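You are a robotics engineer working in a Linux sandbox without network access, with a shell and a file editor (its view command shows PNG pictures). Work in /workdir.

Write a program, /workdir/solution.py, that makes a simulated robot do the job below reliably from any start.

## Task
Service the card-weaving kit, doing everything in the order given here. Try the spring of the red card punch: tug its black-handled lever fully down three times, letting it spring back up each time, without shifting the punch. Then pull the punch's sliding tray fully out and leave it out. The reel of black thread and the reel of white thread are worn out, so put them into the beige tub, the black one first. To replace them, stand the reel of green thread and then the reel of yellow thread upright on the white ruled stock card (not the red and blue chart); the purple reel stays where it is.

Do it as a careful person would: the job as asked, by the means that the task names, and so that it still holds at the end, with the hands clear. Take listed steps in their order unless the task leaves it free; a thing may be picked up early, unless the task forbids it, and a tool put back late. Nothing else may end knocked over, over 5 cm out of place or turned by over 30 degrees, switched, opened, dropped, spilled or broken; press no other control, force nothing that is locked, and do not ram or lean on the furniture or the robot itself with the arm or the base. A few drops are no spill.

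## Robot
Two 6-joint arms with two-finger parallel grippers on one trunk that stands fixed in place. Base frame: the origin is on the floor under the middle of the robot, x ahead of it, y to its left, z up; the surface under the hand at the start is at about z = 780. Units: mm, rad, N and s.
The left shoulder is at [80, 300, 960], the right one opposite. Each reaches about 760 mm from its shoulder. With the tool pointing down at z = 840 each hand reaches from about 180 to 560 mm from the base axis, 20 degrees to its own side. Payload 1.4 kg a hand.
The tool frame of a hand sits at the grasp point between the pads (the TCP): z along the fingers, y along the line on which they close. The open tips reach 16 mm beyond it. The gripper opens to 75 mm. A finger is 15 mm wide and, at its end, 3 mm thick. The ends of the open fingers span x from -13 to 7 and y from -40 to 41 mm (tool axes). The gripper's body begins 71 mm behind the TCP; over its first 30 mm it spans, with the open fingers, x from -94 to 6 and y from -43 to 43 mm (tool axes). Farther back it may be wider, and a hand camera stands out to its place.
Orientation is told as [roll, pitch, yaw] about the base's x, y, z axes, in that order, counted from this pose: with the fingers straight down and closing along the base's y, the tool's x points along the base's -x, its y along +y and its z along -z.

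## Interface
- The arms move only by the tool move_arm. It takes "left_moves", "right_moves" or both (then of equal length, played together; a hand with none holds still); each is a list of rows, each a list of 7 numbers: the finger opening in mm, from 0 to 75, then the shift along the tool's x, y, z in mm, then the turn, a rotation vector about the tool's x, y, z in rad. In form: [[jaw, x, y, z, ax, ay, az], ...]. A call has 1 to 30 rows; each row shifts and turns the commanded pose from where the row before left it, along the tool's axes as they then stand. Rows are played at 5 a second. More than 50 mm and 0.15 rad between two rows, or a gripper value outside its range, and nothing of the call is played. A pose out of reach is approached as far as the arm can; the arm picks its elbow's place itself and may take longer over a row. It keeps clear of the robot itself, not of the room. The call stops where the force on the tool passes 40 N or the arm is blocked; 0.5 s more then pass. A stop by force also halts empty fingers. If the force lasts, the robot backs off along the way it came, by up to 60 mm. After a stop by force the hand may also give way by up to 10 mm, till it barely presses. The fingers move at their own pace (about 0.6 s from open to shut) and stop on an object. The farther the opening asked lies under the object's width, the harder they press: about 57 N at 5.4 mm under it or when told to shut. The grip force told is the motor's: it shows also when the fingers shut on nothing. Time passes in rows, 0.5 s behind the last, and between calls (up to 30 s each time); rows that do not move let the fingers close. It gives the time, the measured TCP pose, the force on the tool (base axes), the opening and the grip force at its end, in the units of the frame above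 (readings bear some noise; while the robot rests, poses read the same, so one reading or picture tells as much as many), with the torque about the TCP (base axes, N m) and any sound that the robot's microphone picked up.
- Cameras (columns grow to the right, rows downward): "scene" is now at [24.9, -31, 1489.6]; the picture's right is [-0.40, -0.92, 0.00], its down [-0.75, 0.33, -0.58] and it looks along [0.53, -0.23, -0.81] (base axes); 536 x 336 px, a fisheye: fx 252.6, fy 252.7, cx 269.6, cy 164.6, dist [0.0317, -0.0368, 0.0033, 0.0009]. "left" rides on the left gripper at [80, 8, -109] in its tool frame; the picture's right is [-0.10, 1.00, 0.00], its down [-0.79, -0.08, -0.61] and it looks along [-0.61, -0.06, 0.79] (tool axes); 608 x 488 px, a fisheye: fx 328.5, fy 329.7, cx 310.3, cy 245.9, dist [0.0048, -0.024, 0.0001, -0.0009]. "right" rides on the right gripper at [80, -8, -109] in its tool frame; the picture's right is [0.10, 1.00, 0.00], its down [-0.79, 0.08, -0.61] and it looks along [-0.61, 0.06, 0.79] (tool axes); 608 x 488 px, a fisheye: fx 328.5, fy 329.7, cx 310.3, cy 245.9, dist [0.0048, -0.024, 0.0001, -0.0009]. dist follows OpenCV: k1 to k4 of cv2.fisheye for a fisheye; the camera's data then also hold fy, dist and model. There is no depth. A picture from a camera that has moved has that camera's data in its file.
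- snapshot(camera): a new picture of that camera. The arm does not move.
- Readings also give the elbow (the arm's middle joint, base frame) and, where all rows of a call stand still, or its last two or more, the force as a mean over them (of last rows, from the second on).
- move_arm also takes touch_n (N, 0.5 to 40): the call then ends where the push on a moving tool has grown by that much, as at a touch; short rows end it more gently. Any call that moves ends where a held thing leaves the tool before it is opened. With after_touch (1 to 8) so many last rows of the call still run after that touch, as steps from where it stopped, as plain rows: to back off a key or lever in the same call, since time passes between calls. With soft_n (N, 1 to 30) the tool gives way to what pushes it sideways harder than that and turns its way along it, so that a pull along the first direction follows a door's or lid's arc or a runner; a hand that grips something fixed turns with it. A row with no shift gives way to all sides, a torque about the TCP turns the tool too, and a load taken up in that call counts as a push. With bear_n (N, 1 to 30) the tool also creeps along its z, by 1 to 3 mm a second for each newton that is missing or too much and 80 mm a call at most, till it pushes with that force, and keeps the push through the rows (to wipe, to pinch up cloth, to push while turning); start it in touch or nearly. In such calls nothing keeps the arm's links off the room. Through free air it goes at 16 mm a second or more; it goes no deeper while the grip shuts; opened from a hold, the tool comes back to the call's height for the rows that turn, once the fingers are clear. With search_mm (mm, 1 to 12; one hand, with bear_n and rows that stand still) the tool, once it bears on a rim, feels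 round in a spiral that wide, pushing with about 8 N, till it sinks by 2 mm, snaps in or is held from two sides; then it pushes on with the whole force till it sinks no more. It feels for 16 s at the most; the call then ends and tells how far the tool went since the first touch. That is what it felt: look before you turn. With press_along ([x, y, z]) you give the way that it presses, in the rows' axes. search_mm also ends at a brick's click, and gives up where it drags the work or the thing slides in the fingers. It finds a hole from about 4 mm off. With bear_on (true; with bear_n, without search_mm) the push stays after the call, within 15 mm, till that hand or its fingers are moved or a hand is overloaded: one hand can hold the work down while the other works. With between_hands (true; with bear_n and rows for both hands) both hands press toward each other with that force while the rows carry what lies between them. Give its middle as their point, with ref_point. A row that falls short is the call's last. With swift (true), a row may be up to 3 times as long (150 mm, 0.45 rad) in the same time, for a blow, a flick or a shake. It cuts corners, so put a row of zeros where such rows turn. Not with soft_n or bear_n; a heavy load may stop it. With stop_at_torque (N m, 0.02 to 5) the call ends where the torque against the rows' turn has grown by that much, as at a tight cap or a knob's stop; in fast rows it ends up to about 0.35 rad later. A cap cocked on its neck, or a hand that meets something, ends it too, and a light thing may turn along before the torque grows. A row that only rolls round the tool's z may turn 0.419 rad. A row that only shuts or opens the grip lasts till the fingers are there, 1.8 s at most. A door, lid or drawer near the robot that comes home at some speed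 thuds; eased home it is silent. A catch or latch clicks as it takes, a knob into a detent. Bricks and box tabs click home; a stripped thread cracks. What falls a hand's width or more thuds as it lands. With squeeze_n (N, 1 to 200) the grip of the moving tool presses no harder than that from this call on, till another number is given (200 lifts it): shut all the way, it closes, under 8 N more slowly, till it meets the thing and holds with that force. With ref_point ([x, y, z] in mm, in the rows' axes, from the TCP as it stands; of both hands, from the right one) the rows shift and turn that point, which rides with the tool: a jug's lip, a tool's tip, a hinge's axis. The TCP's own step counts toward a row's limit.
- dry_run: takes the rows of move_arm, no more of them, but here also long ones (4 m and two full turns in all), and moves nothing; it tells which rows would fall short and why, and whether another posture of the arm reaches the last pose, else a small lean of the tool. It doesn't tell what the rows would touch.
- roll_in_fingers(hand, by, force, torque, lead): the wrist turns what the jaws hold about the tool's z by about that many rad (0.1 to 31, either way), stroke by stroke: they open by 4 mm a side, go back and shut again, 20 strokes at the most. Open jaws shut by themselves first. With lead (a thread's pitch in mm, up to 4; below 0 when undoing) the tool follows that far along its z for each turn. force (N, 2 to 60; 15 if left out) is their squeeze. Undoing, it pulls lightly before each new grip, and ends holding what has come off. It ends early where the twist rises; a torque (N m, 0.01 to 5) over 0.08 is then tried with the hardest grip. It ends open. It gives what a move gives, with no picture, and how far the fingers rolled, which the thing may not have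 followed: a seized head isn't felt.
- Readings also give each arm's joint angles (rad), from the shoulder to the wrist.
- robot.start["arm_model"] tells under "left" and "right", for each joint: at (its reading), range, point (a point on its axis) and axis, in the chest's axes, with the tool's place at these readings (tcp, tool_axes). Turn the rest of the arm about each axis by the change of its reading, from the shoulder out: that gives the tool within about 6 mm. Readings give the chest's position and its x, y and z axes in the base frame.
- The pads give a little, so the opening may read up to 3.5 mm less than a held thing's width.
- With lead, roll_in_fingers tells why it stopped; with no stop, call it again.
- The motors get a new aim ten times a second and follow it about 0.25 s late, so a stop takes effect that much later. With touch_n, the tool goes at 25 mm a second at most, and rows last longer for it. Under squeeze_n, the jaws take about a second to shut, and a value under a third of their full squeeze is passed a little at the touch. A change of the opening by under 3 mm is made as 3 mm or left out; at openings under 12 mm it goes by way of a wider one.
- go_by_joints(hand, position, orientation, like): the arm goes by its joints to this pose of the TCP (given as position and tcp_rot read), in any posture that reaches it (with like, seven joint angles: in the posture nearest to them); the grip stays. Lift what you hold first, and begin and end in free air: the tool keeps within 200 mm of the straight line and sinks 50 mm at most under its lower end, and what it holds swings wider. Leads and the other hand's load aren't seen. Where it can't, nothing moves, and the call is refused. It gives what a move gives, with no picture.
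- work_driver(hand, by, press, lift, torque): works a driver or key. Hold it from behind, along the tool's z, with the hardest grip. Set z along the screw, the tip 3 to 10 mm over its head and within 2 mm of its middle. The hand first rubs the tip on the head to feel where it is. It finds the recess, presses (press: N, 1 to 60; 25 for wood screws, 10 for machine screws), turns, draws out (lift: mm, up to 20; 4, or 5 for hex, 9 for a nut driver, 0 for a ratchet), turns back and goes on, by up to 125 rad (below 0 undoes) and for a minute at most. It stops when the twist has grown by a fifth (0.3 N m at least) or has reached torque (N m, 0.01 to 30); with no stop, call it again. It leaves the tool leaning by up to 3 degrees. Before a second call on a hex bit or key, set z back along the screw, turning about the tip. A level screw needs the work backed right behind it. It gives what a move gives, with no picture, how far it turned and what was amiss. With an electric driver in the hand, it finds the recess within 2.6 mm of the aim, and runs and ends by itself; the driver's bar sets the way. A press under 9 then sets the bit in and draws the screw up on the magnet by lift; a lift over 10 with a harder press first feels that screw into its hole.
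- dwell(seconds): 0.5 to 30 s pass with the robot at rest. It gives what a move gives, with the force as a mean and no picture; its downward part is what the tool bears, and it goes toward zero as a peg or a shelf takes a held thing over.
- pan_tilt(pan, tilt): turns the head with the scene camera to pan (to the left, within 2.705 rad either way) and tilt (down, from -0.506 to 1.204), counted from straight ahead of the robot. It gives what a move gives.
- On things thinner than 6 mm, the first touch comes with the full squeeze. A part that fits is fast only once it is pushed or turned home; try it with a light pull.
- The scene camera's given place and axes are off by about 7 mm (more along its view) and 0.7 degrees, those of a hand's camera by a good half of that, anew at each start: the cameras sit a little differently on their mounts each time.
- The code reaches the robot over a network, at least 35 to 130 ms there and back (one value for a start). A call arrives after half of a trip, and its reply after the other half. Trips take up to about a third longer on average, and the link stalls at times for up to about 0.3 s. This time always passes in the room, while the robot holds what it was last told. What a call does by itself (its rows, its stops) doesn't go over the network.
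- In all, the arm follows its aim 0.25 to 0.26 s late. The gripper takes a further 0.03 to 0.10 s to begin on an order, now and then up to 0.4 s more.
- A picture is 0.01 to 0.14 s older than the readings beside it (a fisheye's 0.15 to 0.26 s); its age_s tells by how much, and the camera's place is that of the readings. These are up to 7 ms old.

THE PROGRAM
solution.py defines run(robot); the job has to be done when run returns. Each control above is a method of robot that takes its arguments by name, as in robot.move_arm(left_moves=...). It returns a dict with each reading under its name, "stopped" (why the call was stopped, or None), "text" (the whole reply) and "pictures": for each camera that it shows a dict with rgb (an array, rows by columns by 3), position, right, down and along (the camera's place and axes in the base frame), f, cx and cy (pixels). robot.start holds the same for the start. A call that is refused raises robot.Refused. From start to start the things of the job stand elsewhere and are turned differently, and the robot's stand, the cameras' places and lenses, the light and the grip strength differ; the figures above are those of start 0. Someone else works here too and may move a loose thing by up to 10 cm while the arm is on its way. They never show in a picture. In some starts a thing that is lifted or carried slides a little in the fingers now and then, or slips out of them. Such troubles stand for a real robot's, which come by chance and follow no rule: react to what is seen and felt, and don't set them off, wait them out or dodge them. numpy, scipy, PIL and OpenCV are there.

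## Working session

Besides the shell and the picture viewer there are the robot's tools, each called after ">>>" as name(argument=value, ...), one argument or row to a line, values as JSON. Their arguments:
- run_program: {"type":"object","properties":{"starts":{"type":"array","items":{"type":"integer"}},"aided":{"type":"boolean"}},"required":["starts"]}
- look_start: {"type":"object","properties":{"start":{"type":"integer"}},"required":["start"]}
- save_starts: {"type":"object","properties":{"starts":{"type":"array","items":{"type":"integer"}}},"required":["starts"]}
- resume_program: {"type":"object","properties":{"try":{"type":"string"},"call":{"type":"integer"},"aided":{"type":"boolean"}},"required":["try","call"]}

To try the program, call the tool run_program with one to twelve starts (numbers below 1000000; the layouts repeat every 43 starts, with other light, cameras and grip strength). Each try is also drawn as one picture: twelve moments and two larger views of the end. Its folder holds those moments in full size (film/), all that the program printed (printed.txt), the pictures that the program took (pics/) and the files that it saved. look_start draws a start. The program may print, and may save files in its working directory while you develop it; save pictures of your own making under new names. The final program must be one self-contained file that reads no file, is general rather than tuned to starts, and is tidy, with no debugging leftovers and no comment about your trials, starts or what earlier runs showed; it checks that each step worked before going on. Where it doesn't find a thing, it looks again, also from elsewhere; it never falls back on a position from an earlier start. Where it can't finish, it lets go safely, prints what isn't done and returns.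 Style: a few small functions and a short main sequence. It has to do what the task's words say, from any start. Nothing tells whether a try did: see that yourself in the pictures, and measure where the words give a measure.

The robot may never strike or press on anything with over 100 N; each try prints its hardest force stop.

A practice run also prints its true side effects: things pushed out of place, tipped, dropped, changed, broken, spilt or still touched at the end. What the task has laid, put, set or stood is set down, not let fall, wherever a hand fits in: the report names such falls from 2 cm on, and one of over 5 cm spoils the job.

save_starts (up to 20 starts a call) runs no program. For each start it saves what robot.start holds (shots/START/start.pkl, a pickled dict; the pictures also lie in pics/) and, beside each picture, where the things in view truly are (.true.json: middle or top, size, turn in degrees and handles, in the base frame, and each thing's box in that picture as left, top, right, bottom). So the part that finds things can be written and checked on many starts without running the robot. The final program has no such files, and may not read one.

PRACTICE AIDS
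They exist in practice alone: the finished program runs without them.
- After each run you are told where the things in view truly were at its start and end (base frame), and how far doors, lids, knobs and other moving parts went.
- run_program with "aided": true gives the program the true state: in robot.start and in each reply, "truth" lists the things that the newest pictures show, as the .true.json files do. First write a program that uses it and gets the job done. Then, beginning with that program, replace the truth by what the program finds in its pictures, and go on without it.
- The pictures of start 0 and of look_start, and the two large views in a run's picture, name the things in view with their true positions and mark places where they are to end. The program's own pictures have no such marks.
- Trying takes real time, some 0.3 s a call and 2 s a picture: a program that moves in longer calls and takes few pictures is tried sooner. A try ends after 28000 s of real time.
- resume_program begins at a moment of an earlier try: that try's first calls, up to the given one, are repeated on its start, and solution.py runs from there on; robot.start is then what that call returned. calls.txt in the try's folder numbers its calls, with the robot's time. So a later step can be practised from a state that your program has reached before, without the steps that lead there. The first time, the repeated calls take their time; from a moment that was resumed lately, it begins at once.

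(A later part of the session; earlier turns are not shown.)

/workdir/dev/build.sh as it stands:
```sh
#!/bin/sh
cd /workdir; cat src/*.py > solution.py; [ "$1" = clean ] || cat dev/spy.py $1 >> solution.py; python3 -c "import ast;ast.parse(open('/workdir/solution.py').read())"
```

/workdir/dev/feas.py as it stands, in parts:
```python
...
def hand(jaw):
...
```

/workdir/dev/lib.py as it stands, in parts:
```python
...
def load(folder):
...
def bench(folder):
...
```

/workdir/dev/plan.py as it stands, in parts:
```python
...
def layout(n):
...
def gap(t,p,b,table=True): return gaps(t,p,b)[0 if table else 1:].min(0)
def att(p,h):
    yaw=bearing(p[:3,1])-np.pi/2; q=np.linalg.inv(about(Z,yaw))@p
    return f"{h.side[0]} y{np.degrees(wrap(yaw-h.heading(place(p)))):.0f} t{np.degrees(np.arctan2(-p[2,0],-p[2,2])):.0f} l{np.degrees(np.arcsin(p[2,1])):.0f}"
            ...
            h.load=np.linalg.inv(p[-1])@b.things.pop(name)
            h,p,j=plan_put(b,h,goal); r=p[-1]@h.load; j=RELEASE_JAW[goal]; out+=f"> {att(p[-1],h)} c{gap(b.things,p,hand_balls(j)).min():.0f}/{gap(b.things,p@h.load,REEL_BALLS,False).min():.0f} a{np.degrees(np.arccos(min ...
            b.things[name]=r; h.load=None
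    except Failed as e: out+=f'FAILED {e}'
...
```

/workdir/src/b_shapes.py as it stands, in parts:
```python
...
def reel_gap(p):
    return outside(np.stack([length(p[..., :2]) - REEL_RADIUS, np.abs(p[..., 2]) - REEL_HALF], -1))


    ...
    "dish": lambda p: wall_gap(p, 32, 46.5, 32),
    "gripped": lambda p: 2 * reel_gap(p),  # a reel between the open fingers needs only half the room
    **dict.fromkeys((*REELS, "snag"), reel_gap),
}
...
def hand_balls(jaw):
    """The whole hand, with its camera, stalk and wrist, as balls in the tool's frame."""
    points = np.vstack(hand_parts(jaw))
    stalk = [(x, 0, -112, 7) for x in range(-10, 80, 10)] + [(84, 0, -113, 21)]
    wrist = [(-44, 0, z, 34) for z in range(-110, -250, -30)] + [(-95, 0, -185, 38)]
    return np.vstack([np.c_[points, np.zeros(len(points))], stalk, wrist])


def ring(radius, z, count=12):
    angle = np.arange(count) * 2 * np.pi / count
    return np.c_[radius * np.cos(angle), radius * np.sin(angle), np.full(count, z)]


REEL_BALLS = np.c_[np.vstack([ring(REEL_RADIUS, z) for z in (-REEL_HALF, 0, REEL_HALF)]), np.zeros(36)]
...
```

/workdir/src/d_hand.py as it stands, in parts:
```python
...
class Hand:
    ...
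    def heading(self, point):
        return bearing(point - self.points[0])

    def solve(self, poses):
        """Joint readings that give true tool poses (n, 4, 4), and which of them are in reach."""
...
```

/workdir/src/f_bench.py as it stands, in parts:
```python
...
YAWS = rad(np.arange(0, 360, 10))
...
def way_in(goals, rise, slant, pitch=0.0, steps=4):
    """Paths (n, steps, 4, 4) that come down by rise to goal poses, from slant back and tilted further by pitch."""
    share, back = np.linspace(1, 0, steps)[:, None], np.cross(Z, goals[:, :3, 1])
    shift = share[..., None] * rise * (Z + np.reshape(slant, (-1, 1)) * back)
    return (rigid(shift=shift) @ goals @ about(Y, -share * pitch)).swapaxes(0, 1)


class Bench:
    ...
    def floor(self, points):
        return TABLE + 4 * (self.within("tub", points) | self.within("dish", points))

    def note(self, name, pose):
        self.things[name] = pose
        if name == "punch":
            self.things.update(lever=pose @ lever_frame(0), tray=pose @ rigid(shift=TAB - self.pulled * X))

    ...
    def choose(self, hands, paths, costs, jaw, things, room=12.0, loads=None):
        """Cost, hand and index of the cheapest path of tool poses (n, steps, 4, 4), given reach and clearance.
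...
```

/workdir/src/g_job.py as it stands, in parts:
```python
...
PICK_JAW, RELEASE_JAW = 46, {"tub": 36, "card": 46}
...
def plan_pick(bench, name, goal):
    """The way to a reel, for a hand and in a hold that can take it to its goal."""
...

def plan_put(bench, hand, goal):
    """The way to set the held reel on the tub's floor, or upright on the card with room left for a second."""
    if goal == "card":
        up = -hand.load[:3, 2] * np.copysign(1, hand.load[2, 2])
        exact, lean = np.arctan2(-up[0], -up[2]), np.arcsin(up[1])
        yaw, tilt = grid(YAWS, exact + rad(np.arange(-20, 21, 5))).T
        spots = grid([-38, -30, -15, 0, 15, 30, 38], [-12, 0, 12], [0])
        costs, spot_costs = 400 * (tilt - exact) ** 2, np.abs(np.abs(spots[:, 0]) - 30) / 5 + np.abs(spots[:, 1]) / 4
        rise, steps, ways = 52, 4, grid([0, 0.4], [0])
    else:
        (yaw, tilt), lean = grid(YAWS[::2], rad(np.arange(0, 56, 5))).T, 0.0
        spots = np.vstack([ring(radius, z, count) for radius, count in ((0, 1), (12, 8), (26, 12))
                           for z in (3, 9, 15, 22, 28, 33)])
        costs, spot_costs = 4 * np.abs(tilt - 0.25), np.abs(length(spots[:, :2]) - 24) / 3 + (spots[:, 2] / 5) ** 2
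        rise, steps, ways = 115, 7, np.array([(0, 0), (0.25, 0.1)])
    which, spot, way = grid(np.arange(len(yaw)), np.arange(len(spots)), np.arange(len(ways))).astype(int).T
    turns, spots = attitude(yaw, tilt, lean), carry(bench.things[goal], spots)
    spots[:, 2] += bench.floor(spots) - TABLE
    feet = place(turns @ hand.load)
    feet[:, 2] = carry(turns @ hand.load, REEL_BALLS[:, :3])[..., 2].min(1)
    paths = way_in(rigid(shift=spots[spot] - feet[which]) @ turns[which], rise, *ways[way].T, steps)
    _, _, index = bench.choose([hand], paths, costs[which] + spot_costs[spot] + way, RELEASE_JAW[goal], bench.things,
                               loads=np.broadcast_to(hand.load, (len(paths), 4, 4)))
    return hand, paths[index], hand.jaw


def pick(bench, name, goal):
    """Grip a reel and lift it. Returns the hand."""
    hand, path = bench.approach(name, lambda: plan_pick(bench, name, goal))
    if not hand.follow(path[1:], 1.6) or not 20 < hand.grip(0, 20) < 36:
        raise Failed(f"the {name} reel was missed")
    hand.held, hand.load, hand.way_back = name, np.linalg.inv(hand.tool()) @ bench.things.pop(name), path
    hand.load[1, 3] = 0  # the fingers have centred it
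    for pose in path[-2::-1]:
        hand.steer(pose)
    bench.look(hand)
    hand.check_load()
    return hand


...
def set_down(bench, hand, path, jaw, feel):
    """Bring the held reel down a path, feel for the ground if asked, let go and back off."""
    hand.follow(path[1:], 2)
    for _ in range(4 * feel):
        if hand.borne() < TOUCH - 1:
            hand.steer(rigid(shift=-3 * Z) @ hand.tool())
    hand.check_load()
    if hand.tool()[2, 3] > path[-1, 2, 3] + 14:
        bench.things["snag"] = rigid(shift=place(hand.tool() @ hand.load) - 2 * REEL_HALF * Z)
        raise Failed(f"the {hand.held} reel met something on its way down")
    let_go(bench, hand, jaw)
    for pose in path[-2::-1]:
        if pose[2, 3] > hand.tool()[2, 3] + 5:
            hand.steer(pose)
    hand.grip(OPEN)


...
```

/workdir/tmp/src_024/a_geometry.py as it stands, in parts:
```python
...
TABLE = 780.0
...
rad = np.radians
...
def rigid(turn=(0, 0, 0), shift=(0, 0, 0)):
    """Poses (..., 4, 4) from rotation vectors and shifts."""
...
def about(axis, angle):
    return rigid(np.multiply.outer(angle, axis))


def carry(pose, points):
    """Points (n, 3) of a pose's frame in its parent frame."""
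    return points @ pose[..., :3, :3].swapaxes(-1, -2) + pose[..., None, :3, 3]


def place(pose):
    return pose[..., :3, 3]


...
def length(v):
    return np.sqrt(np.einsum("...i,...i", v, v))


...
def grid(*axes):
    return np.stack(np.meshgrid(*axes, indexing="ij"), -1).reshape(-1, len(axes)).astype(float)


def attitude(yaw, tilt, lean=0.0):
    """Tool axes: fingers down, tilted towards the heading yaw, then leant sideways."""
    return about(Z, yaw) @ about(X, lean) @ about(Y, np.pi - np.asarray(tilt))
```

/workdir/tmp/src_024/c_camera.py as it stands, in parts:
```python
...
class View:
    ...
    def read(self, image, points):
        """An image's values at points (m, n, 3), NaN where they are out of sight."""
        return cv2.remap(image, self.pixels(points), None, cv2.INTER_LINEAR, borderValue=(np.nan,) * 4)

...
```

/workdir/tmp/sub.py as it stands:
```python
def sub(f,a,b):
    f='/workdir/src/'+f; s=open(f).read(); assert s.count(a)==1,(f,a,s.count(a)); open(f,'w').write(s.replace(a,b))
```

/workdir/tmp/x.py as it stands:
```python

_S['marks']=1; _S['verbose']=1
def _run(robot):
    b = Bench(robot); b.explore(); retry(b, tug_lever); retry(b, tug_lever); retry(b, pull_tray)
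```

```bash
cd /workdir && cat > tmp/t.py <<'E'
src=open('/workdir/dev/plan.py').read().split("if __name__")[0]; exec(src)
for n in map(int,sys.argv[1:]):
    b=layout(n); b.pulled=120; b.note('punch',b.things['punch'])
    h,p,j=plan_pick(b,'black','tub'); h.load=np.linalg.inv(p[-1])@b.things.pop('black'); tub=place(b.things['tub']); hd=h.heading(tub)
    print(n,'dist',length((tub-h.points[0])[:2]).round(),att(p[-1],h),'load',place(h.load))
    yaw,tilt,lean=grid(hd+rad(np.arange(-90,91,15)),rad(np.arange(0,56,5)),rad(np.arange(-24,25,8))).T
    turns=attitude(yaw,tilt,lean); feet=place(turns@h.load); feet[:,2]=carry(turns@h.load,REEL_BALLS[:,:3])[...,2].min(1)
    balls=hand_balls(36); T={k:b.things[k] for k in ('tub','dish','white')}
    for x in (28,20,10,0,-14,-28):
        row=''
        for y in (28,20,10,0,-10,-20,-28):
            if np.hypot(x,y)>30.5: row+=' '*19; continue
            for z in (2,6,10,14,18,22,26,30,34,40):
                s=tub+about(Z,hd)[:3,:3]@[x,y,4+z]; P=rigid(shift=s-feet)@turns
                ok=np.flatnonzero((gap(T,P,balls)>7)&(gap(T,P@h.load,REEL_BALLS,False)>0))
                if len(ok): ok=ok[h.solve(P[ok])[1]]
                if len(ok): k=ok[np.argmin(abs(lean[ok])+abs(yaw[ok]-hd)/3)]; row+=f"{z:3d} {att(P[k],h)[2:]:15s}"; break
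            else: row+='  -'+' '*16
        print(f'{x:4d}',row,flush=True)
E
(python3 tmp/t.py 0 12 > tmp/p1.txt & python3 tmp/t.py 5 24 > tmp/p2.txt; wait; cat tmp/p1.txt tmp/p2.txt)
```

```text
0 dist 552.0 r y75 t20 l-8 load [ 2.4   1.81 21.1 ]
  28                                         6 y14 t30 l0       2 y0 t35 l0        2 y1 t35 l-8                                           
  20                      2 y14 t30 l8       2 y14 t30 l0       2 y0 t25 l0        2 y-14 t30 l0      2 y-44 t35 l0                       
  10   6 y58 t35 l0       2 y14 t25 l8       2 y14 t25 l0       2 y0 t20 l0        2 y1 t20 l-8       2 y-28 t25 l-8     6 y-58 t35 l0    
   0   6 y-2 t20 l16      2 y14 t20 l8       2 y-16 t15 l8      2 y0 t20 l0        2 y1 t20 l-8       6 y17 t15 l-16    14 y-58 t40 l-8   
 -14                     14 y14 t20 l16     10 y-31 t15 l0     10 y0 t15 l0       10 y1 t15 l-8      14 y2 t15 l-16                       
 -28                                        30 y-1 t15 l8      30 y-15 t15 l-8    40 y16 t15 l0                                           
12 dist 633.0 r y76 t35 l-16 load [ 5.17  3.58 19.24]
  28                                        14 y15 t45 l0      18 y0 t45 l0       18 y-14 t45 l0                                          
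  20                     18 y-1 t40 l8      14 y-16 t40 l8     14 y0 t40 l0       14 y1 t40 l-8      22 y-13 t45 l-8                      
  10  30 y13 t45 l8      22 y-1 t40 l8      22 y15 t40 l0      22 y0 t40 l0       22 y1 t40 l-8      22 y17 t35 l-16    34 y-28 t50 l-16  
   0  34 y13 t40 l8      26 y14 t40 l8      30 y15 t40 l0      30 y0 t40 l0       26 y-14 t40 l-8    34 y2 t40 l-16     40 y2 t40 l-24    
 -14                     40 y-1 t35 l8      40 y-1 t35 l0      34 y0 t35 l0       40 y1 t35 l-8       -                                   
 -28                                         -                  -                  -                                                      
5 dist 611.0 r y-94 t0 l24 load [-2.   -5.29 20.88]
  28                                        14 y-16 t35 l16    10 y-16 t35 l8     18 y-60 t25 l24                                         
  20                     22 y-2 t35 l16     14 y-1 t35 l8      10 y15 t35 l0      10 y-15 t35 l0     18 y-59 t35 l16                      
  10  30 y28 t45 l16     26 y-2 t35 l16     18 y14 t35 l8      22 y15 t35 l0      18 y-15 t35 l0     18 y-14 t35 l-8    34 y-58 t30 l16   
   0  40 y-63 t15 l24    30 y-2 t30 l16     26 y-1 t30 l8      26 y-1 t30 l0      26 y0 t30 l0       26 y1 t30 l-8      30 y2 t30 l-16    
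 -14                      -                 40 y-17 t30 l8     40 y-1 t30 l0      40 y0 t30 l0        -                                   
 -28                                         -                  -                  -                                                      
24 dist 651.0 r y67 t35 l-24 load [ 4.81  5.29 18.73]
  28                                        22 y15 t50 l0      26 y0 t50 l0       26 y1 t50 l-8                                           
  20                     22 y-1 t45 l8      22 y-0 t45 l0      22 y-15 t45 l0     22 y1 t45 l-8      30 y-13 t50 l-8                      
  10  34 y13 t50 l8      30 y-1 t45 l8      26 y15 t45 l0      30 y0 t45 l0       26 y-14 t45 l-8    34 y-13 t45 l-8    40 y-28 t55 l-16  
   0  34 y-2 t40 l16     30 y-1 t40 l8      30 y-0 t40 l0      30 y0 t40 l0       30 y1 t40 l-8      34 y2 t40 l-16      -                
 -14                      -                 40 y-0 t40 l0      40 y0 t40 l0       40 y16 t40 l-8      -                                   
 -28                                         -                  -                  -                                                      
```

```bash
cd /workdir && cat > tmp/e.py <<'E'
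exec(open('/workdir/tmp/sub.py').read())
f='/workdir/src/g_job.py'; s=open(f).read()
a=s.index('def plan_put('); b=s.index('def pick(')
s=s[:a]+'''def on_card(bench, hand):
    """Tool axes that hold the reel upright and spots that leave room for a second, each with their costs."""
    up = -hand.load[:3, 2] * np.copysign(1, hand.load[2, 2])
    yaw, off = grid(YAWS, rad(np.arange(-20, 21, 5))).T
    spots = grid([-38, -30, -15, 0, 15, 30, 38], [-12, 0, 12], [0])
    return (attitude(yaw, np.arctan2(-up[0], -up[2]) + off, np.arcsin(up[1])), 400 * off ** 2,
            carry(bench.things["card"], spots), np.abs(np.abs(spots[:, 0]) - 30) / 5 + np.abs(spots[:, 1]) / 4)


def in_tub(bench, hand):
    """Tool axes, and spots as low in the tub as the hand may get and to one side, each with their costs."""
    middle = place(bench.things["tub"])
    yaw, tilt, lean = rad(grid(np.arange(-45, 46, 15), np.arange(10, 56, 5), [-16, -8, 0, 8, 16])).T
    spots = np.vstack([ring(radius, z, count) for radius, count in ((27, 16), (14, 6)) for z in range(2, 35, 4)])
    spots = spots[spots[:, 0] > -15]
    return (attitude(hand.heading(middle) + yaw, tilt, lean), 4 * np.abs(tilt - 0.25) + 4 * np.abs(lean),
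            carry(rigid(hand.heading(middle) * Z, middle), spots), (spots[:, 2] / 5) ** 2 - np.abs(spots[:, 1]) / 3)


def plan_put(bench, hand, goal):
    """The way to set the held reel down on the card or in the tub."""
    turns, turn_costs, spots, spot_costs = (on_card if goal == "card" else in_tub)(bench, hand)
    rise, slant, steps = (52, 0.2, 4) if goal == "card" else (115, 0.15, 7)
    spots[:, 2] += bench.floor(spots) - TABLE
    feet = place(turns @ hand.load)
    feet[:, 2] = carry(turns @ hand.load, REEL_BALLS[:, :3])[..., 2].min(1)
    goals = (rigid(shift=spots[:, None] - feet) @ turns).reshape(-1, 4, 4)
    paths, loads = way_in(goals, rise, slant, steps=steps), np.broadcast_to(hand.load, goals.shape)
    costs = np.add.outer(spot_costs, turn_costs).ravel()
    _, _, index = bench.choose([hand], paths, costs, RELEASE_JAW[goal], bench.things, loads=loads)
    return hand, paths[index], hand.jaw


'''+s[b:]
open(f,'w').write(s)
E
python3 tmp/e.py && dev/build.sh && sed -i 's/h{carry(r,REEL/s{(about(Z,-h.heading(place(b.things[goal])))[:2,:2]@place(r-b.things[goal])[:2]).round()} h{carry(r,REEL/' dev/plan.py && (python3 dev/plan.py 0 1 4 5 10 12 > tmp/p1.txt & python3 dev/plan.py 13 18 20 22 24 31 > tmp/p2.txt; wait; cat tmp/p1.txt tmp/p2.txt | sed 's/lever.*tray[^|]*|//')
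```

```text
0:  black r y75 t20 l-8 c10 > r y-1 t25 l8 c10/16 a17 s[ 7. 12.] h6 | white r y78 t15 l-8 c8 > r y33 t15 l-16 c8/8 a8 s[-10. -25.] h26 | green r y2 t15 l0 c17 > r y-3 t15 l0 c17/54 a0 s[ 6. 29.] h0 | yellow r y-4 t15 l0 c17 > r y-5 t15 l0 c16/32 a0 s[ -6. -29.] h0 |  13s
1:  black r y59 t35 l0 c9 > r y1 t15 l-8 c12/15 a21 s[ -7. -12.] h2 | white r y62 t30 l0 c9 > r y43 t35 l0 c12/6 a5 s[19. 19.] h10 | green r y4 t15 l0 c17 > r y3 t15 l0 c17/41 a0 s[-19. -23.] h0 | yellow r y-4 t15 l0 c17 > r y-3 t15 l0 c15/27 a0 s[19. 23.] h0 |  10s
4:  black r y84 t15 l0 c10 > r y1 t20 l-8 c12/17 a9 s[  7. -12.] h2 | white r y-93 t15 l0 c10 > r y-32 t10 l16 c9/5 a17 s[-10.  25.] h22 | green r y-0 t15 l0 c17 > r y4 t15 l0 c17/66 a0 s[-11.  28.] h0 | yellow r y2 t15 l0 c17 > r y4 t15 l-0 c12/30 a0 s[ 11. -28.] h0 |  13s
5:  black r y-94 t0 l24 c9 > r y-2 t40 l16 c9/5 a38 s[19. 19.] h26 | white r y59 t25 l-16 c8 > r y-13 t45 l-16 c7/7 a19 s[ 10. -25.] h30 | green r y4 t20 l0 c16 > r y-3 t20 l0 c16/84 a0 s[-19. -23.] h0 | yellow r y-3 t15 l0 c17 > r y0 t15 l-0 c16/27 a0 s[19. 23.] h0 |  16s
10:  black r y-94 t0 l24 c9 > r y15 t35 l0 c8/13 a42 s[14. -0.] h18 | white r y59 t15 l-16 c7 > r y33 t25 l-16 c5/4 a10 s[-10. -25.] h34 | green r y5 t20 l0 c16 > r y-2 t20 l-0 c16/69 a0 s[-23. -19.] h0 | yellow r y2 t15 l0 c17 > r y3 t15 l0 c17/26 a0 s[23. 19.] h0 |  16s
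12:  black r y76 t35 l-16 c9 > r y1 t45 l-8 c7/7 a13 s[ 25. -10.] h18 | white r y69 t20 l-16 c8 > r y-1 t40 l8 c5/10 a31 s[-7. 12.] h34 | green r y2 t15 l0 c17 > r y-2 t15 l0 c17/61 a0 s[-14. -26.] h0 | yellow r y-4 t15 l0 c17 > r y1 t15 l0 c13/29 a0 s[14. 26.] h0 |  15s
13:  black r y66 t30 l-16 c7 > r y1 t45 l-8 c10/6 a17 s[ 25. -10.] h22 | white r y69 t20 l-16 c8 > r y-17 t35 l16 c7/4 a35 s[-0. 27.] h34 | green r y-3 t30 l0 c15 > r y4 t30 l0 c15/99 a0 s[-28.  12.] h0 | yellow r y-5 t15 l0 c17 > r y-3 t15 l0 c17/24 a0 s[ 28. -12.] h0 |  15s
18:  black r y-99 t0 l24 c9 > r y-2 t40 l16 c9/5 a38 s[19. 19.] h26 | white r y55 t25 l-16 c8 > r y-13 t45 l-16 c7/7 a19 s[ 10. -25.] h30 | green r y1 t15 l0 c17 > r y2 t15 l0 c17/63 a0 s[ -0. -30.] h0 | yellow r y2 t15 l0 c17 > r y4 t15 l-0 c15/32 a0 s[ 0. 30.] h0 |  15s
20:  black r y63 t45 l-24 c7 > r y-1 t50 l8 c7/3 a32 s[19. 19.] h26 | white r y46 t40 l-16 c7 > r y16 t45 l-8 c3/6 a9 s[ -7. -12.] h34 | green r y-3 t20 l0 c16 > r y-3 t20 l-0 c16/99 a0 s[-29.  -7.] h0 | yellow r y-1 t15 l0 c17 > r y-4 t15 l0 c17/11 a0 s[15.  3.] h0 |  14s
22:  black r y47 t35 l-16 c6 > r y15 t45 l0 c9/5 a19 s[25. 10.] h14 | white r y50 t30 l-16 c8 > r y1 t40 l-8 c5/5 a13 s[ -7. -12.] h34 | green l y-3 t15 l0 c17 > l y-5 t15 l0 c17/99 a0 s[-23.  19.] h0 | yellow r y-4 t15 l0 c17 > r y1 t15 l0 c14/32 a0 s[-10. -28.] h0 |  14s
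24:  black r y67 t35 l-24 c6 > r y1 t50 l-8 c8/7 a21 s[ 25. -10.] h26 | white r y50 t40 l-16 c7 > r y-1 t45 l8 c3/9 a25 s[-7. 12.] h34 | green r y-1 t30 l0 c15 > r y-1 t30 l-0 c15/99 a0 s[-16.  26.] h0 | yellow r y-3 t15 l0 c17 > r y4 t15 l0 c12/29 a0 s[ 16. -26.] h0 |  14s
31:  black r y80 t20 l-16 c10 > r y-1 t20 l8 c12/15 a24 s[ 7. 12.] h6 | white r y63 t15 l-16 c9 > r y33 t10 l-16 c8/6 a5 s[-10. -25.] h26 | green r y-0 t20 l0 c16 > r y5 t20 l-0 c16/99 a0 s[-21. -21.] h0 | yellow r y0 t15 l0 c17 > r y-1 t15 l0 c17/27 a0 s[21. 21.] h0 |  13s
```

```bash
cd /workdir && cat > tmp/e.py <<'E'
exec(open('/workdir/tmp/sub.py').read())
sub('g_job.py','''    rise, slant, steps = (52, 0.2, 4) if goal == "card" else (115, 0.15, 7)
''','')
sub('g_job.py','''    paths, loads = way_in(goals, rise, slant, steps=steps), np.broadcast_to(hand.load, goals.shape)
    costs = np.add.outer(spot_costs, turn_costs).ravel()
    _, _, index = bench.choose([hand], paths, costs, RELEASE_JAW[goal], bench.things, loads=loads)
''','''    paths = way_in(goals, 52, 0.2) if goal == "card" else way_in(goals, 115, 0.15, 0.1, 7)
    things = {"binned" if name in bench.binned else name: pose for name, pose in bench.things.items()}
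    _, _, index = bench.choose([hand], paths, np.add.outer(spot_costs, turn_costs).ravel(), RELEASE_JAW[goal], things,
                               room=10, loads=np.broadcast_to(hand.load, goals.shape))
''')
sub('g_job.py','- np.abs(spots[:, 1]) / 3)','- np.minimum(np.abs(spots[:, 1]), 19))')
sub('b_shapes.py','''    "gripped": lambda p: 2 * reel_gap(p),  # a reel between the open fingers needs only half the room
''','''    **dict.fromkeys(("gripped", "binned"), lambda p: 2 * reel_gap(p)),  # these need only half the room
''')
E
python3 tmp/e.py && dev/build.sh && sed -i "s/b.things\[name\]=r; h.load=None/b.things[name]=r; h.load=None; b.binned|={name} if goal=='tub' else set()/" dev/plan.py && (python3 dev/plan.py 0 1 4 5 10 12 > tmp/p1.txt & python3 dev/plan.py 13 18 20 22 24 31 > tmp/p2.txt; wait; cat tmp/p1.txt tmp/p2.txt | sed 's/lever.*tray[^|]*|//; s/| green.*//')
```

```text
0:  black r y75 t20 l-8 c10 > r y1 t20 l-8 c11/20 a0 s[  7. -12.] h2 | white r y78 t15 l-8 c8 > r y44 t30 l0 c5/3 a17 s[19. 19.] h10 
1:  black r y59 t35 l0 c9 > r y-43 t35 l0 c9/7 a0 s[ 19. -19.] h2 | white r y62 t30 l0 c9 > r y43 t30 l8 c4/7 a8 s[10. 25.] h10 
4:  black r y84 t15 l0 c10 > r y-1 t20 l8 c12/17 a9 s[ 7. 12.] h2 | white r y-93 t15 l0 c10 > r y-44 t25 l0 c7/5 a10 s[ 19. -19.] h14 
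5:  black r y-94 t0 l24 c9 > r y-2 t35 l16 c8/4 a34 s[19. 19.] h18 | white r y59 t25 l-16 c8 > r y-13 t40 l-16 c6/7 a14 s[ 10. -25.] h22 
10:  black r y-94 t0 l24 c9 > r y-30 t30 l0 c8/13 a38 s[  7. -12.] h10 | white r y59 t15 l-16 c7 > r y44 t35 l-8 c7/2 a21 s[19. 19.] h18 
12:  black r y76 t35 l-16 c9 > r y15 t45 l0 c9/5 a19 s[25. 10.] h14 | white r y69 t20 l-16 c8 > r y-13 t45 l-16 c4/5 a24 s[ 10. -25.] h34 
13:  black r y66 t30 l-16 c7 > r y-13 t40 l-8 c7/7 a13 s[ 19. -19.] h14 | white r y69 t20 l-16 c8 > r y-31 t35 l8 c6/6 a28 s[ 7. 12.] h26 
18:  black r y-99 t0 l24 c9 > r y-2 t35 l16 c8/4 a34 s[19. 19.] h18 | white r y55 t25 l-16 c8 > r y-13 t40 l-16 c6/7 a14 s[ 10. -25.] h22 
20:  black r y63 t45 l-24 c7 > r y15 t50 l0 c8/7 a24 s[25. 10.] h22 | white r y46 t40 l-16 c7 > r y16 t40 l-8 c6/9 a8 s[ -7. -12.] h34 
22:  black r y47 t35 l-16 c6 > r y1 t40 l-8 c8/7 a9 s[ 25. -10.] h10 | white r y50 t30 l-16 c8 > r y-1 t35 l8 c8/12 a25 s[-7. 12.] h30 
24:  black r y67 t35 l-24 c6 > r y2 t45 l-16 c7/10 a12 s[ 19. -19.] h26 | white r y50 t40 l-16 c7 > r y14 t50 l8 c5/4 a26 s[10. 25.] h34 
31:  black r y80 t20 l-16 c10 > r y-28 t30 l-8 c10/5 a13 s[ 19. -19.] h6 | white r y63 t15 l-16 c9 > r y-46 t15 l0 c8/11 a16 s[-7. 12.] h6 
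```

```bash
cd /workdir && python3 - <<'E'
exec(open('/workdir/tmp/sub.py').read())
sub('g_job.py','path[-1, 2, 3] + 14','path[-1, 2, 3] + 10')
E
echo "_S['marks']=1" > tmp/x.py; dev/build.sh tmp/x.py; df -h /workdir | tail -1; du -sh runs; ls -la runs/024_start5 | head -20
```

```text
/dev/vda        252G  5.2G   77G   7% /
3.7G	runs
total 112064
drwxr-xr-x  4 agent agent     4096 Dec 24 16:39 .
drwxr-xr-x 46 agent agent     4096 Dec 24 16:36 ..
-rw-r--r--  1 agent agent 24324468 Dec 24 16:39 bench.pkl
-rw-r--r--  1 agent agent     2338 Jan  1  1970 calls.txt
drwxr-xr-x  2 agent agent     4096 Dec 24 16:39 film
-rw-r--r--  1 agent agent  1583656 Jan  1  1970 film.png
-rw-r--r--  1 agent agent    14545 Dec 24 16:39 log.txt
drwxr-xr-x  2 agent agent     4096 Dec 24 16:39 pics
-rw-r--r--  1 agent agent       29 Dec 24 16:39 printed.txt
-rw-r--r--  1 agent agent    65274 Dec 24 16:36 solution.py
-rw-r--r--  1 agent agent 22645801 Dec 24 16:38 state100.pkl
-rw-r--r--  1 agent agent 24324468 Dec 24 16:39 state123.pkl
-rw-r--r--  1 agent agent 20284968 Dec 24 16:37 state59.pkl
-rw-r--r--  1 agent agent 21472678 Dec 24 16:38 state80.pkl
```

>>> run_program(
  starts=[1,24,4,5],
  aided=true,
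)

```text
start 1: the program ran to its end; ended at 544 s after 336 calls; force stops 0; side effects: none; picture: runs/025_start1/film.png
truly, at the start (base frame, mm): card punch lever middle [617.0, 210.0, 932.0], turned to -0.0 degrees (shut 0.0, open 36.0); card punch tray middle [609.0, 210.0, 801.0], slid to 0.0 (shut 0.0, open 120.0); thread spool middle [540.0, -4.0, 805.0], turned -90.0 degrees; waste tub middle [533.0, -165.0, 828.0], turned 112.0 degrees; thread spool middle [540.0, -36.0, 805.0], turned -90.0 degrees; thread spool middle [343.0, -11.0, 801.0], turned 29.0 degrees; pasteboard stock card middle [400.0, -10.0, 780.0], turned -90.0 degrees; thread spool middle [356.0, -104.0, 801.0], turned 165.0 degrees; thread spool middle [430.0, -320.0, 801.0], turned -90.0 degrees; sponge middle [550.0, 450.0, 796.0]; card punch middle [580.0, 210.0, 827.0], turned -90.0 degrees; card punch ram middle [679.0, 210.0, 839.0], slid to -0.0 (shut 0.0, open 10.0); ink pad middle [420.0, 600.0, 788.0], turned -90.0 degrees; bead dish middle [540.0, -20.0, 796.0], turned -90.0 degrees; bead box lid middle [721.0, -327.0, 805.0], turned to -0.0 degrees (shut 0.0, open 170.0); red bead box middle [721.0, -330.0, 792.0], turned -91.0 degrees
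truly, at the end (base frame, mm): card punch lever middle [618.0, 210.0, 932.0], turned to -0.0 degrees (shut 0.0, open 36.0); card punch tray middle [489.0, 210.0, 801.0], slid to 120.0 (shut 0.0, open 120.0); thread spool middle [560.0, -165.0, 805.0], turned -171.0 degrees; waste tub middle [533.0, -165.0, 828.0], turned 113.0 degrees; thread spool middle [401.0, -41.0, 802.0], turned 17.0 degrees; pasteboard stock card middle [400.0, -10.0, 780.0], turned -90.0 degrees; thread spool middle [401.0, 21.0, 802.0], turned 175.0 degrees; thread spool middle [430.0, -320.0, 801.0], turned -90.0 degrees; ink pad middle [420.0, 600.0, 788.0], turned -90.0 degrees; sponge middle [550.0, 450.0, 796.0]; blue card blank middle [510.0, 210.0, 800.0], turned -90.0 degrees; rubber stamp middle [580.0, 620.0, 819.0], turned -90.0 degrees; card punch middle [580.0, 210.0, 827.0], turned -90.0 degrees
truly, parts that move: card punch lever turns from 0 (shut) to 36 (open) degrees: -0 at the start, -0 to 29.3 on the way, -0 at the end; card punch tray slides from 0 (shut) to 120 (open) mm: 0 at the start, 0 to 120 on the way, 120 at the end; card punch ram slides from 0 (shut) to 10 (open) mm: -0 at the start, -0 to 8 on the way, -0 at the end; bead box lid turns from 0 (shut) to 170 (open) degrees: -0 at the start, -0 to -0 on the way, -0 at the end
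calls 336 pictures 53 cpu 75

start 24: the program ran to its end; ended at 259 s after 156 calls; force stops 0; side effects: none; picture: runs/025_start24/film.png
truly, at the start (base frame, mm): card punch lever middle [767.0, 60.0, 932.0], turned to -0.0 degrees (shut 0.0, open 36.0); card punch tray middle [759.0, 60.0, 801.0], slid to 0.0 (shut 0.0, open 120.0); thread spool middle [690.0, -154.0, 805.0], turned -90.0 degrees; waste tub middle [700.0, -418.0, 828.0], turned -2.0 degrees; thread spool middle [690.0, -186.0, 805.0], turned -90.0 degrees; thread spool middle [501.0, 82.0, 801.0], turned 134.0 degrees; pasteboard stock card middle [543.0, -139.0, 780.0], turned 140.0 degrees; thread spool middle [516.0, -355.0, 801.0], turned -166.0 degrees; ink pad middle [570.0, 450.0, 788.0], turned -90.0 degrees; thread spool middle [580.0, -470.0, 801.0], turned -90.0 degrees; sponge middle [700.0, 300.0, 796.0]; bead dish middle [690.0, -170.0, 796.0], turned -90.0 degrees; rubber stamp middle [730.0, 470.0, 819.0], turned -90.0 degrees; threading chart middle [833.0, -280.0, 780.0], its own corners [[777.0, -190.0, 780.0], [771.0, -365.0, 780.0], [889.0, -370.0, 780.0], [895.0, -194.0, 780.0]], 100% lying open
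truly, at the end (base frame, mm): card punch lever middle [766.0, 60.0, 932.0], turned to -0.0 degrees (shut 0.0, open 36.0); card punch tray middle [758.0, 60.0, 801.0], slid to 0.0 (shut 0.0, open 120.0); thread spool middle [690.0, -154.0, 805.0], turned -90.0 degrees; waste tub middle [700.0, -418.0, 828.0], turned -2.0 degrees; thread spool middle [690.0, -186.0, 805.0], turned -90.0 degrees; thread spool middle [501.0, 82.0, 801.0], turned 134.0 degrees; pasteboard stock card middle [543.0, -139.0, 780.0], turned 140.0 degrees; thread spool middle [516.0, -355.0, 801.0], turned -166.0 degrees; ink pad middle [570.0, 450.0, 788.0], turned -90.0 degrees; thread spool middle [580.0, -470.0, 801.0], turned -90.0 degrees
truly, parts that move: card punch lever turns from 0 (shut) to 36 (open) degrees: -0 at the start, -0 to 6.1 on the way, -0 at the end; card punch tray slides from 0 (shut) to 120 (open) mm: 0 at the start, 0 to 0 on the way, 0 at the end; bead box lid turns from 0 (shut) to 170 (open) degrees: -0 at the start, -0 to -0 on the way, -0 at the end; card punch ram slides from 0 (shut) to 10 (open) mm: -0 at the start, -0 to 1.7 on the way, -0 at the end
the left arm stopped: stopped in row 5 (left hand): the arm was blocked; the commanded pose is now the measured one
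the left arm stopped: stopped in row 5 (left hand): the arm was blocked; the commanded pose is now the measured one
the left arm stopped: stopped in row 5 (left hand): the arm was blocked; the commanded pose is now the measured one
the left arm stopped: stopped in row 9 (left hand): the arm was blocked; the commanded pose is now the measured one
the left arm stopped: stopped in row 4 (left hand): the arm was blocked; the commanded pose is now the measured one
Stopped: the left arm stopped: stopped in row 4 (left hand): the arm was blocked; the commanded pose is now the measured one. Not done: the first tug at the lever, the second tug, the third tug, seeing the lever spring back, pulling the tray out, the black reel into the tub, the white reel into the tub, the green reel onto the card, the yellow reel onto the card, seeing that the green reel still stands there.
calls 156 pictures 23 cpu 19

start 4: the program ran to its end; ended at 638 s after 393 calls; force stops 0; side effects: none; picture: runs/025_start4/film.png
truly, at the start (base frame, mm): card punch lever middle [585.0, -500.0, 932.0], turned to -0.0 degrees (shut 0.0, open 36.0); card punch tray middle [579.0, -494.0, 801.0], slid to 0.0 (shut 0.0, open 120.0); thread spool middle [379.0, -597.0, 805.0], turned -135.0 degrees; waste tub middle [204.0, -813.0, 828.0], turned -147.0 degrees; thread spool middle [356.0, -619.0, 805.0], turned -135.0 degrees; thread spool middle [330.0, -453.0, 801.0], turned -13.0 degrees; pasteboard stock card middle [269.0, -540.0, 780.0], turned 63.0 degrees; thread spool middle [109.0, -642.0, 801.0], turned 150.0 degrees; thread spool middle [78.0, -742.0, 801.0], turned -135.0 degrees; bead dish middle [368.0, -608.0, 796.0], turned -135.0 degrees; threading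 chart middle [391.0, -787.0, 780.0], its own corners [[415.0, -683.0, 780.0], [287.0, -803.0, 780.0], [367.0, -890.0, 780.0], [496.0, -770.0, 780.0]], 100% lying open; bead box lid middle [278.0, -953.0, 805.0], turned to -0.0 degrees (shut 0.0, open 170.0); red bead box middle [276.0, -955.0, 792.0], turned -136.0 degrees; lace bobbin bag middle [528.0, -716.0, 789.0], turned -135.0 degrees; weaving card middle [438.0, -904.0, 789.0], turned -128.0 degrees; weaving card middle [439.0, -903.0, 788.0], turned -128.0 degrees
truly, at the end (base frame, mm): card punch lever middle [572.0, -485.0, 932.0], turned to -0.0 degrees (shut 0.0, open 36.0); card punch tray middle [482.0, -394.0, 801.0], slid to 120.0 (shut 0.0, open 120.0); waste tub middle [202.0, -816.0, 828.0], turned -149.0 degrees; thread spool middle [281.0, -514.0, 802.0], turned -23.0 degrees; pasteboard stock card middle [269.0, -540.0, 780.0], turned 63.0 degrees; thread spool middle [255.0, -568.0, 802.0], turned 170.0 degrees; blue card blank middle [497.0, -410.0, 800.0], turned -135.0 degrees; bead dish middle [368.0, -608.0, 796.0], turned -135.0 degrees; card punch middle [546.0, -459.0, 827.0], turned -135.0 degrees; card punch ram middle [615.0, -529.0, 839.0], slid to -0.0 (shut 0.0, open 10.0); thread spool middle [78.0, -742.0, 801.0], turned -135.0 degrees; lace bobbin bag middle [528.0, -716.0, 789.0], turned -135.0 degrees
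truly, parts that move: card punch lever turns from 0 (shut) to 36 (open) degrees: -0 at the start, -0 to 29.3 on the way, -0 at the end; card punch tray slides from 0 (shut) to 120 (open) mm: 0 at the start, 0 to 120 on the way, 120 at the end; bead box lid turns from 0 (shut) to 170 (open) degrees: -0 at the start, -0 to -0 on the way, -0 at the end; card punch ram slides from 0 (shut) to 10 (open) mm: -0 at the start, -0 to 8 on the way, -0 at the end
the right arm stopped: stopped in row 4 (right hand): the held thing left the tool; the commanded pose is now the measured one
calls 393 pictures 67 cpu 84

start 5: the program ran to its end; ended at 567 s after 361 calls; force stops 0; side effects: none; picture: runs/025_start5/film.png
truly, at the start (base frame, mm): card punch lever middle [717.0, 60.0, 932.0], turned to -0.0 degrees (shut 0.0, open 36.0); card punch tray middle [709.0, 60.0, 801.0], slid to 0.0 (shut 0.0, open 120.0); thread spool middle [640.0, -154.0, 805.0], turned -90.0 degrees; waste tub middle [671.0, -307.0, 828.0], turned -77.0 degrees; thread spool middle [640.0, -186.0, 805.0], turned -90.0 degrees; thread spool middle [492.0, 10.0, 801.0], turned 34.0 degrees; pasteboard stock card middle [464.0, -180.0, 780.0], turned 67.0 degrees; thread spool middle [561.0, -181.0, 801.0], turned -124.0 degrees; ink pad middle [520.0, 450.0, 788.0], turned -90.0 degrees; thread spool middle [530.0, -470.0, 801.0], turned -90.0 degrees; sponge middle [650.0, 300.0, 796.0]; bead dish middle [640.0, -170.0, 796.0], turned -90.0 degrees; rubber stamp middle [680.0, 470.0, 819.0], turned -90.0 degrees; threading chart middle [783.0, -280.0, 780.0], its own corners [[727.0, -190.0, 780.0], [721.0, -365.0, 780.0], [839.0, -370.0, 780.0], [845.0, -194.0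, 780.0]], 100% lying open; card punch middle [680.0, 60.0, 827.0], turned -90.0 degrees; green card blank middle [790.0, 375.0, 780.0], turned -95.0 degrees
truly, at the end (base frame, mm): card punch lever middle [717.0, 60.0, 932.0], turned to -0.0 degrees (shut 0.0, open 36.0); card punch tray middle [589.0, 60.0, 801.0], slid to 120.0 (shut 0.0, open 120.0); thread spool middle [697.0, -301.0, 805.0], turned -37.0 degrees; waste tub middle [671.0, -308.0, 828.0], turned -76.0 degrees; thread spool middle [457.0, -206.0, 802.0], turned 14.0 degrees; pasteboard stock card middle [464.0, -180.0, 780.0], turned 67.0 degrees; thread spool middle [478.0, -150.0, 802.0], turned -115.0 degrees; ink pad middle [520.0, 450.0, 788.0], turned -90.0 degrees; thread spool middle [530.0, -470.0, 801.0], turned -90.0 degrees; sponge middle [650.0, 300.0, 796.0]
truly, parts that move: card punch lever turns from 0 (shut) to 36 (open) degrees: -0 at the start, -0 to 29.3 on the way, -0 at the end; card punch tray slides from 0 (shut) to 120 (open) mm: 0 at the start, 0 to 120 on the way, 120 at the end; bead box lid turns from 0 (shut) to 170 (open) degrees: -0 at the start, -0 to -0 on the way, -0 at the end; card punch ram slides from 0 (shut) to 10 (open) mm: -0 at the start, -0 to 8 on the way, -0 at the end
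calls 361 pictures 52 cpu 68
```

```bash
cd /workdir && grep -n "MOVED" runs/025_start4/log.txt | cut -c1-220; grep -A28 "== state" runs/025_start24/log.txt | cut -c1-200 | head -40
```

```text
116:#106 171s tug_lever r n14 [ 529.2 -441.4  906.5] y-29 t46 l1 F[11.4 -7.4 -5.7] w29.0 g13.6 MOVED card punch [-14.  12.   0.]
162:#146 239s tug_lever r n15 [ 530.3 -443.6  920.8] y-30 t49 l2 F[12.4 -6.3 -2. ] w31.4 g12.1 MOVED card punch [-2.  1.  0.]
178:#157 258s pull_tray>approach>steer r n3 [ 511.6 -428.1  863.3] y-29 t49 l-1 F[-19.    8.9   6.7] w51.9 g0.0 MOVED card punch [3. 2. 1.]
264:#216 358s move_reel>put>set_down>let_go>grip r n5 [ 213.3 -819.2  826.6] y-1 t20 l8 F[-2.1  7.8 -0.2] w35.8 g0.1 MOVED waste tub [-2. -3.  0.]
== state 59
   plan_lever [] left [663.4  55.5 996. ] y21 t72 l0 .. [720.5  54.6 977.5] y20 t72 l0 .. [643.4  55.8 944.6] y22 t72 l0 0.1s
#60 98s tug_lever>approach>travel l n15 [662.3  56.9 998.1] y21 t72 l0 F[-2.7  0.7 -0.4] w75.0 g0.1
#61 99s tug_lever>approach>grip l n5 [ 664.4   57.9 1000.3] y21 t72 l0 F[ 0.2 -0.2  0.7] w63.1 g0.2
#62 100s tug_lever>approach>steer l n3 [663.4  56.8 999.8] y21 t72 l0 F[-2.   2.2  0.7] w63.1 g0.0
#64 picture 19 left tug_lever>approach>refresh>look>view
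   view 16 ties 0 0.3s
   update lever True
#65 104s tug_lever>follow>steer l n4 [681.7  51.3 987.3] y21 t72 l-0 F[-7.3  3.5 -0.6] w63.1 g0.1
#66 105s tug_lever>follow>steer l n4 [700.1  52.7 984.1] y20 t72 l-1 F[-6.2  2.7 -0.3] w63.1 g0.0
#67 106s tug_lever>follow>steer l n4 [721.8  52.4 982.9] y19 t72 l-0 F[-10.7   4.4   0. ] w63.1 g0.1
#68 108s tug_lever>follow>steer l n3 [720.2  54.1 971.2] y19 t71 l0 F[-9.2  3.5 -0.3] w63.1 g0.0
#69 109s tug_lever>follow>steer l n3 [720.4  54.  968. ] y19 t71 l0 F[-11.5   4.9  -2.3] w63.1 g0.0
#70 110s tug_lever>follow>steer l n3 [720.7  53.8 972.6] y20 t71 l0 F[-1.3 -0.3 -1.3] w63.1 g0.1
#71 111s tug_lever>follow>steer l n3 [721.1  53.6 973.7] y20 t72 l0 F[ 1.3 -0.7 -1.3] w63.1 g0.1
#72 112s tug_lever>follow>steer l n3 [720.8  54.1 976.2] y20 t72 l-0 F[ 0.1  0.4 -0.7] w63.1 g0.2
#73 116s tug_lever>grip l n5 [719.4  53.4 980.3] y19 t72 l-0 F[-1.3 -0.3  0.8] w33.9 g17.7
#74 119s tug_lever>pull_down>haul l n11 [715.2  55.8 973.2] y20 t71 l-0 F[ 4.8 -2.8  7.7] w33.9 g17.6
#75 122s tug_lever>pull_down>haul l n5 [716.3  53.8 977.7] y20 t73 l-1 F[ 4.6 -1.8  0. ] w33.9 g17.9 STOP stopped in row 5 (left hand): the arm was blocked; the commanded pose is now the measured one
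#77 126s recover>grip l n5 [710.7  57.8 964.3] y20 t70 l0 F[ 1.4 -2.4 -0.2] w49.9 g0.1
#78 127s recover>withdraw>steer l n4 [695.5  57.7 965. ] y20 t71 l-0 F[ 3.3 -1.3 -0.2] w49.9 g0.1
#79 129s recover>withdraw>steer l n4 [680.6  58.4 982.7] y20 t75 l-0 F[ 9.4 -4.7  0.4] w49.9 g0.0
#80 130s recover>withdraw>steer l n4 [666.2  57.8 994. ] y21 t77 l0 F[ 5.7 -2.6  0.2] w49.9 g0.0
#81 131s recover>withdraw>steer l n4 [ 650.3   58.3 1004.2] y22 t79 l-0 F[ 5.4 -2.4 -1.3] w49.9 g0.0
#82 133s recover>withdraw>steer l n4 [ 635.4   58.8 1015.4] y22 t82 l-0 F[ 5.1 -2.4 -0.6] w49.9 g0.1
   plan_lever [] left [663.4  54.5 996. ] y21 t72 l0 .. [720.5  53.6 977.5] y20 t72 l0 .. [643.4  54.8 944.6] y22 t72 l0 0.1s
#83 134s tug_lever>approach>travel l n4 [ 659.8   52.8 1009. ] y22 t74 l-0 F[-7.1  3.7 -1.6] w49.9 g0.0
#84 136s tug_lever>approach>grip l n5 [ 658.7   49.5 1009.5] y22 t73 l-0 F[-6.1  2.6 -1.4] w64.0 g0.2
#85 138s tug_lever>approach>steer l n4 [663.6  54.1 997.3] y21 t72 l-0 F[-7.2  2.7 -0.9] w64.0 g0.1
--
== state 156
```

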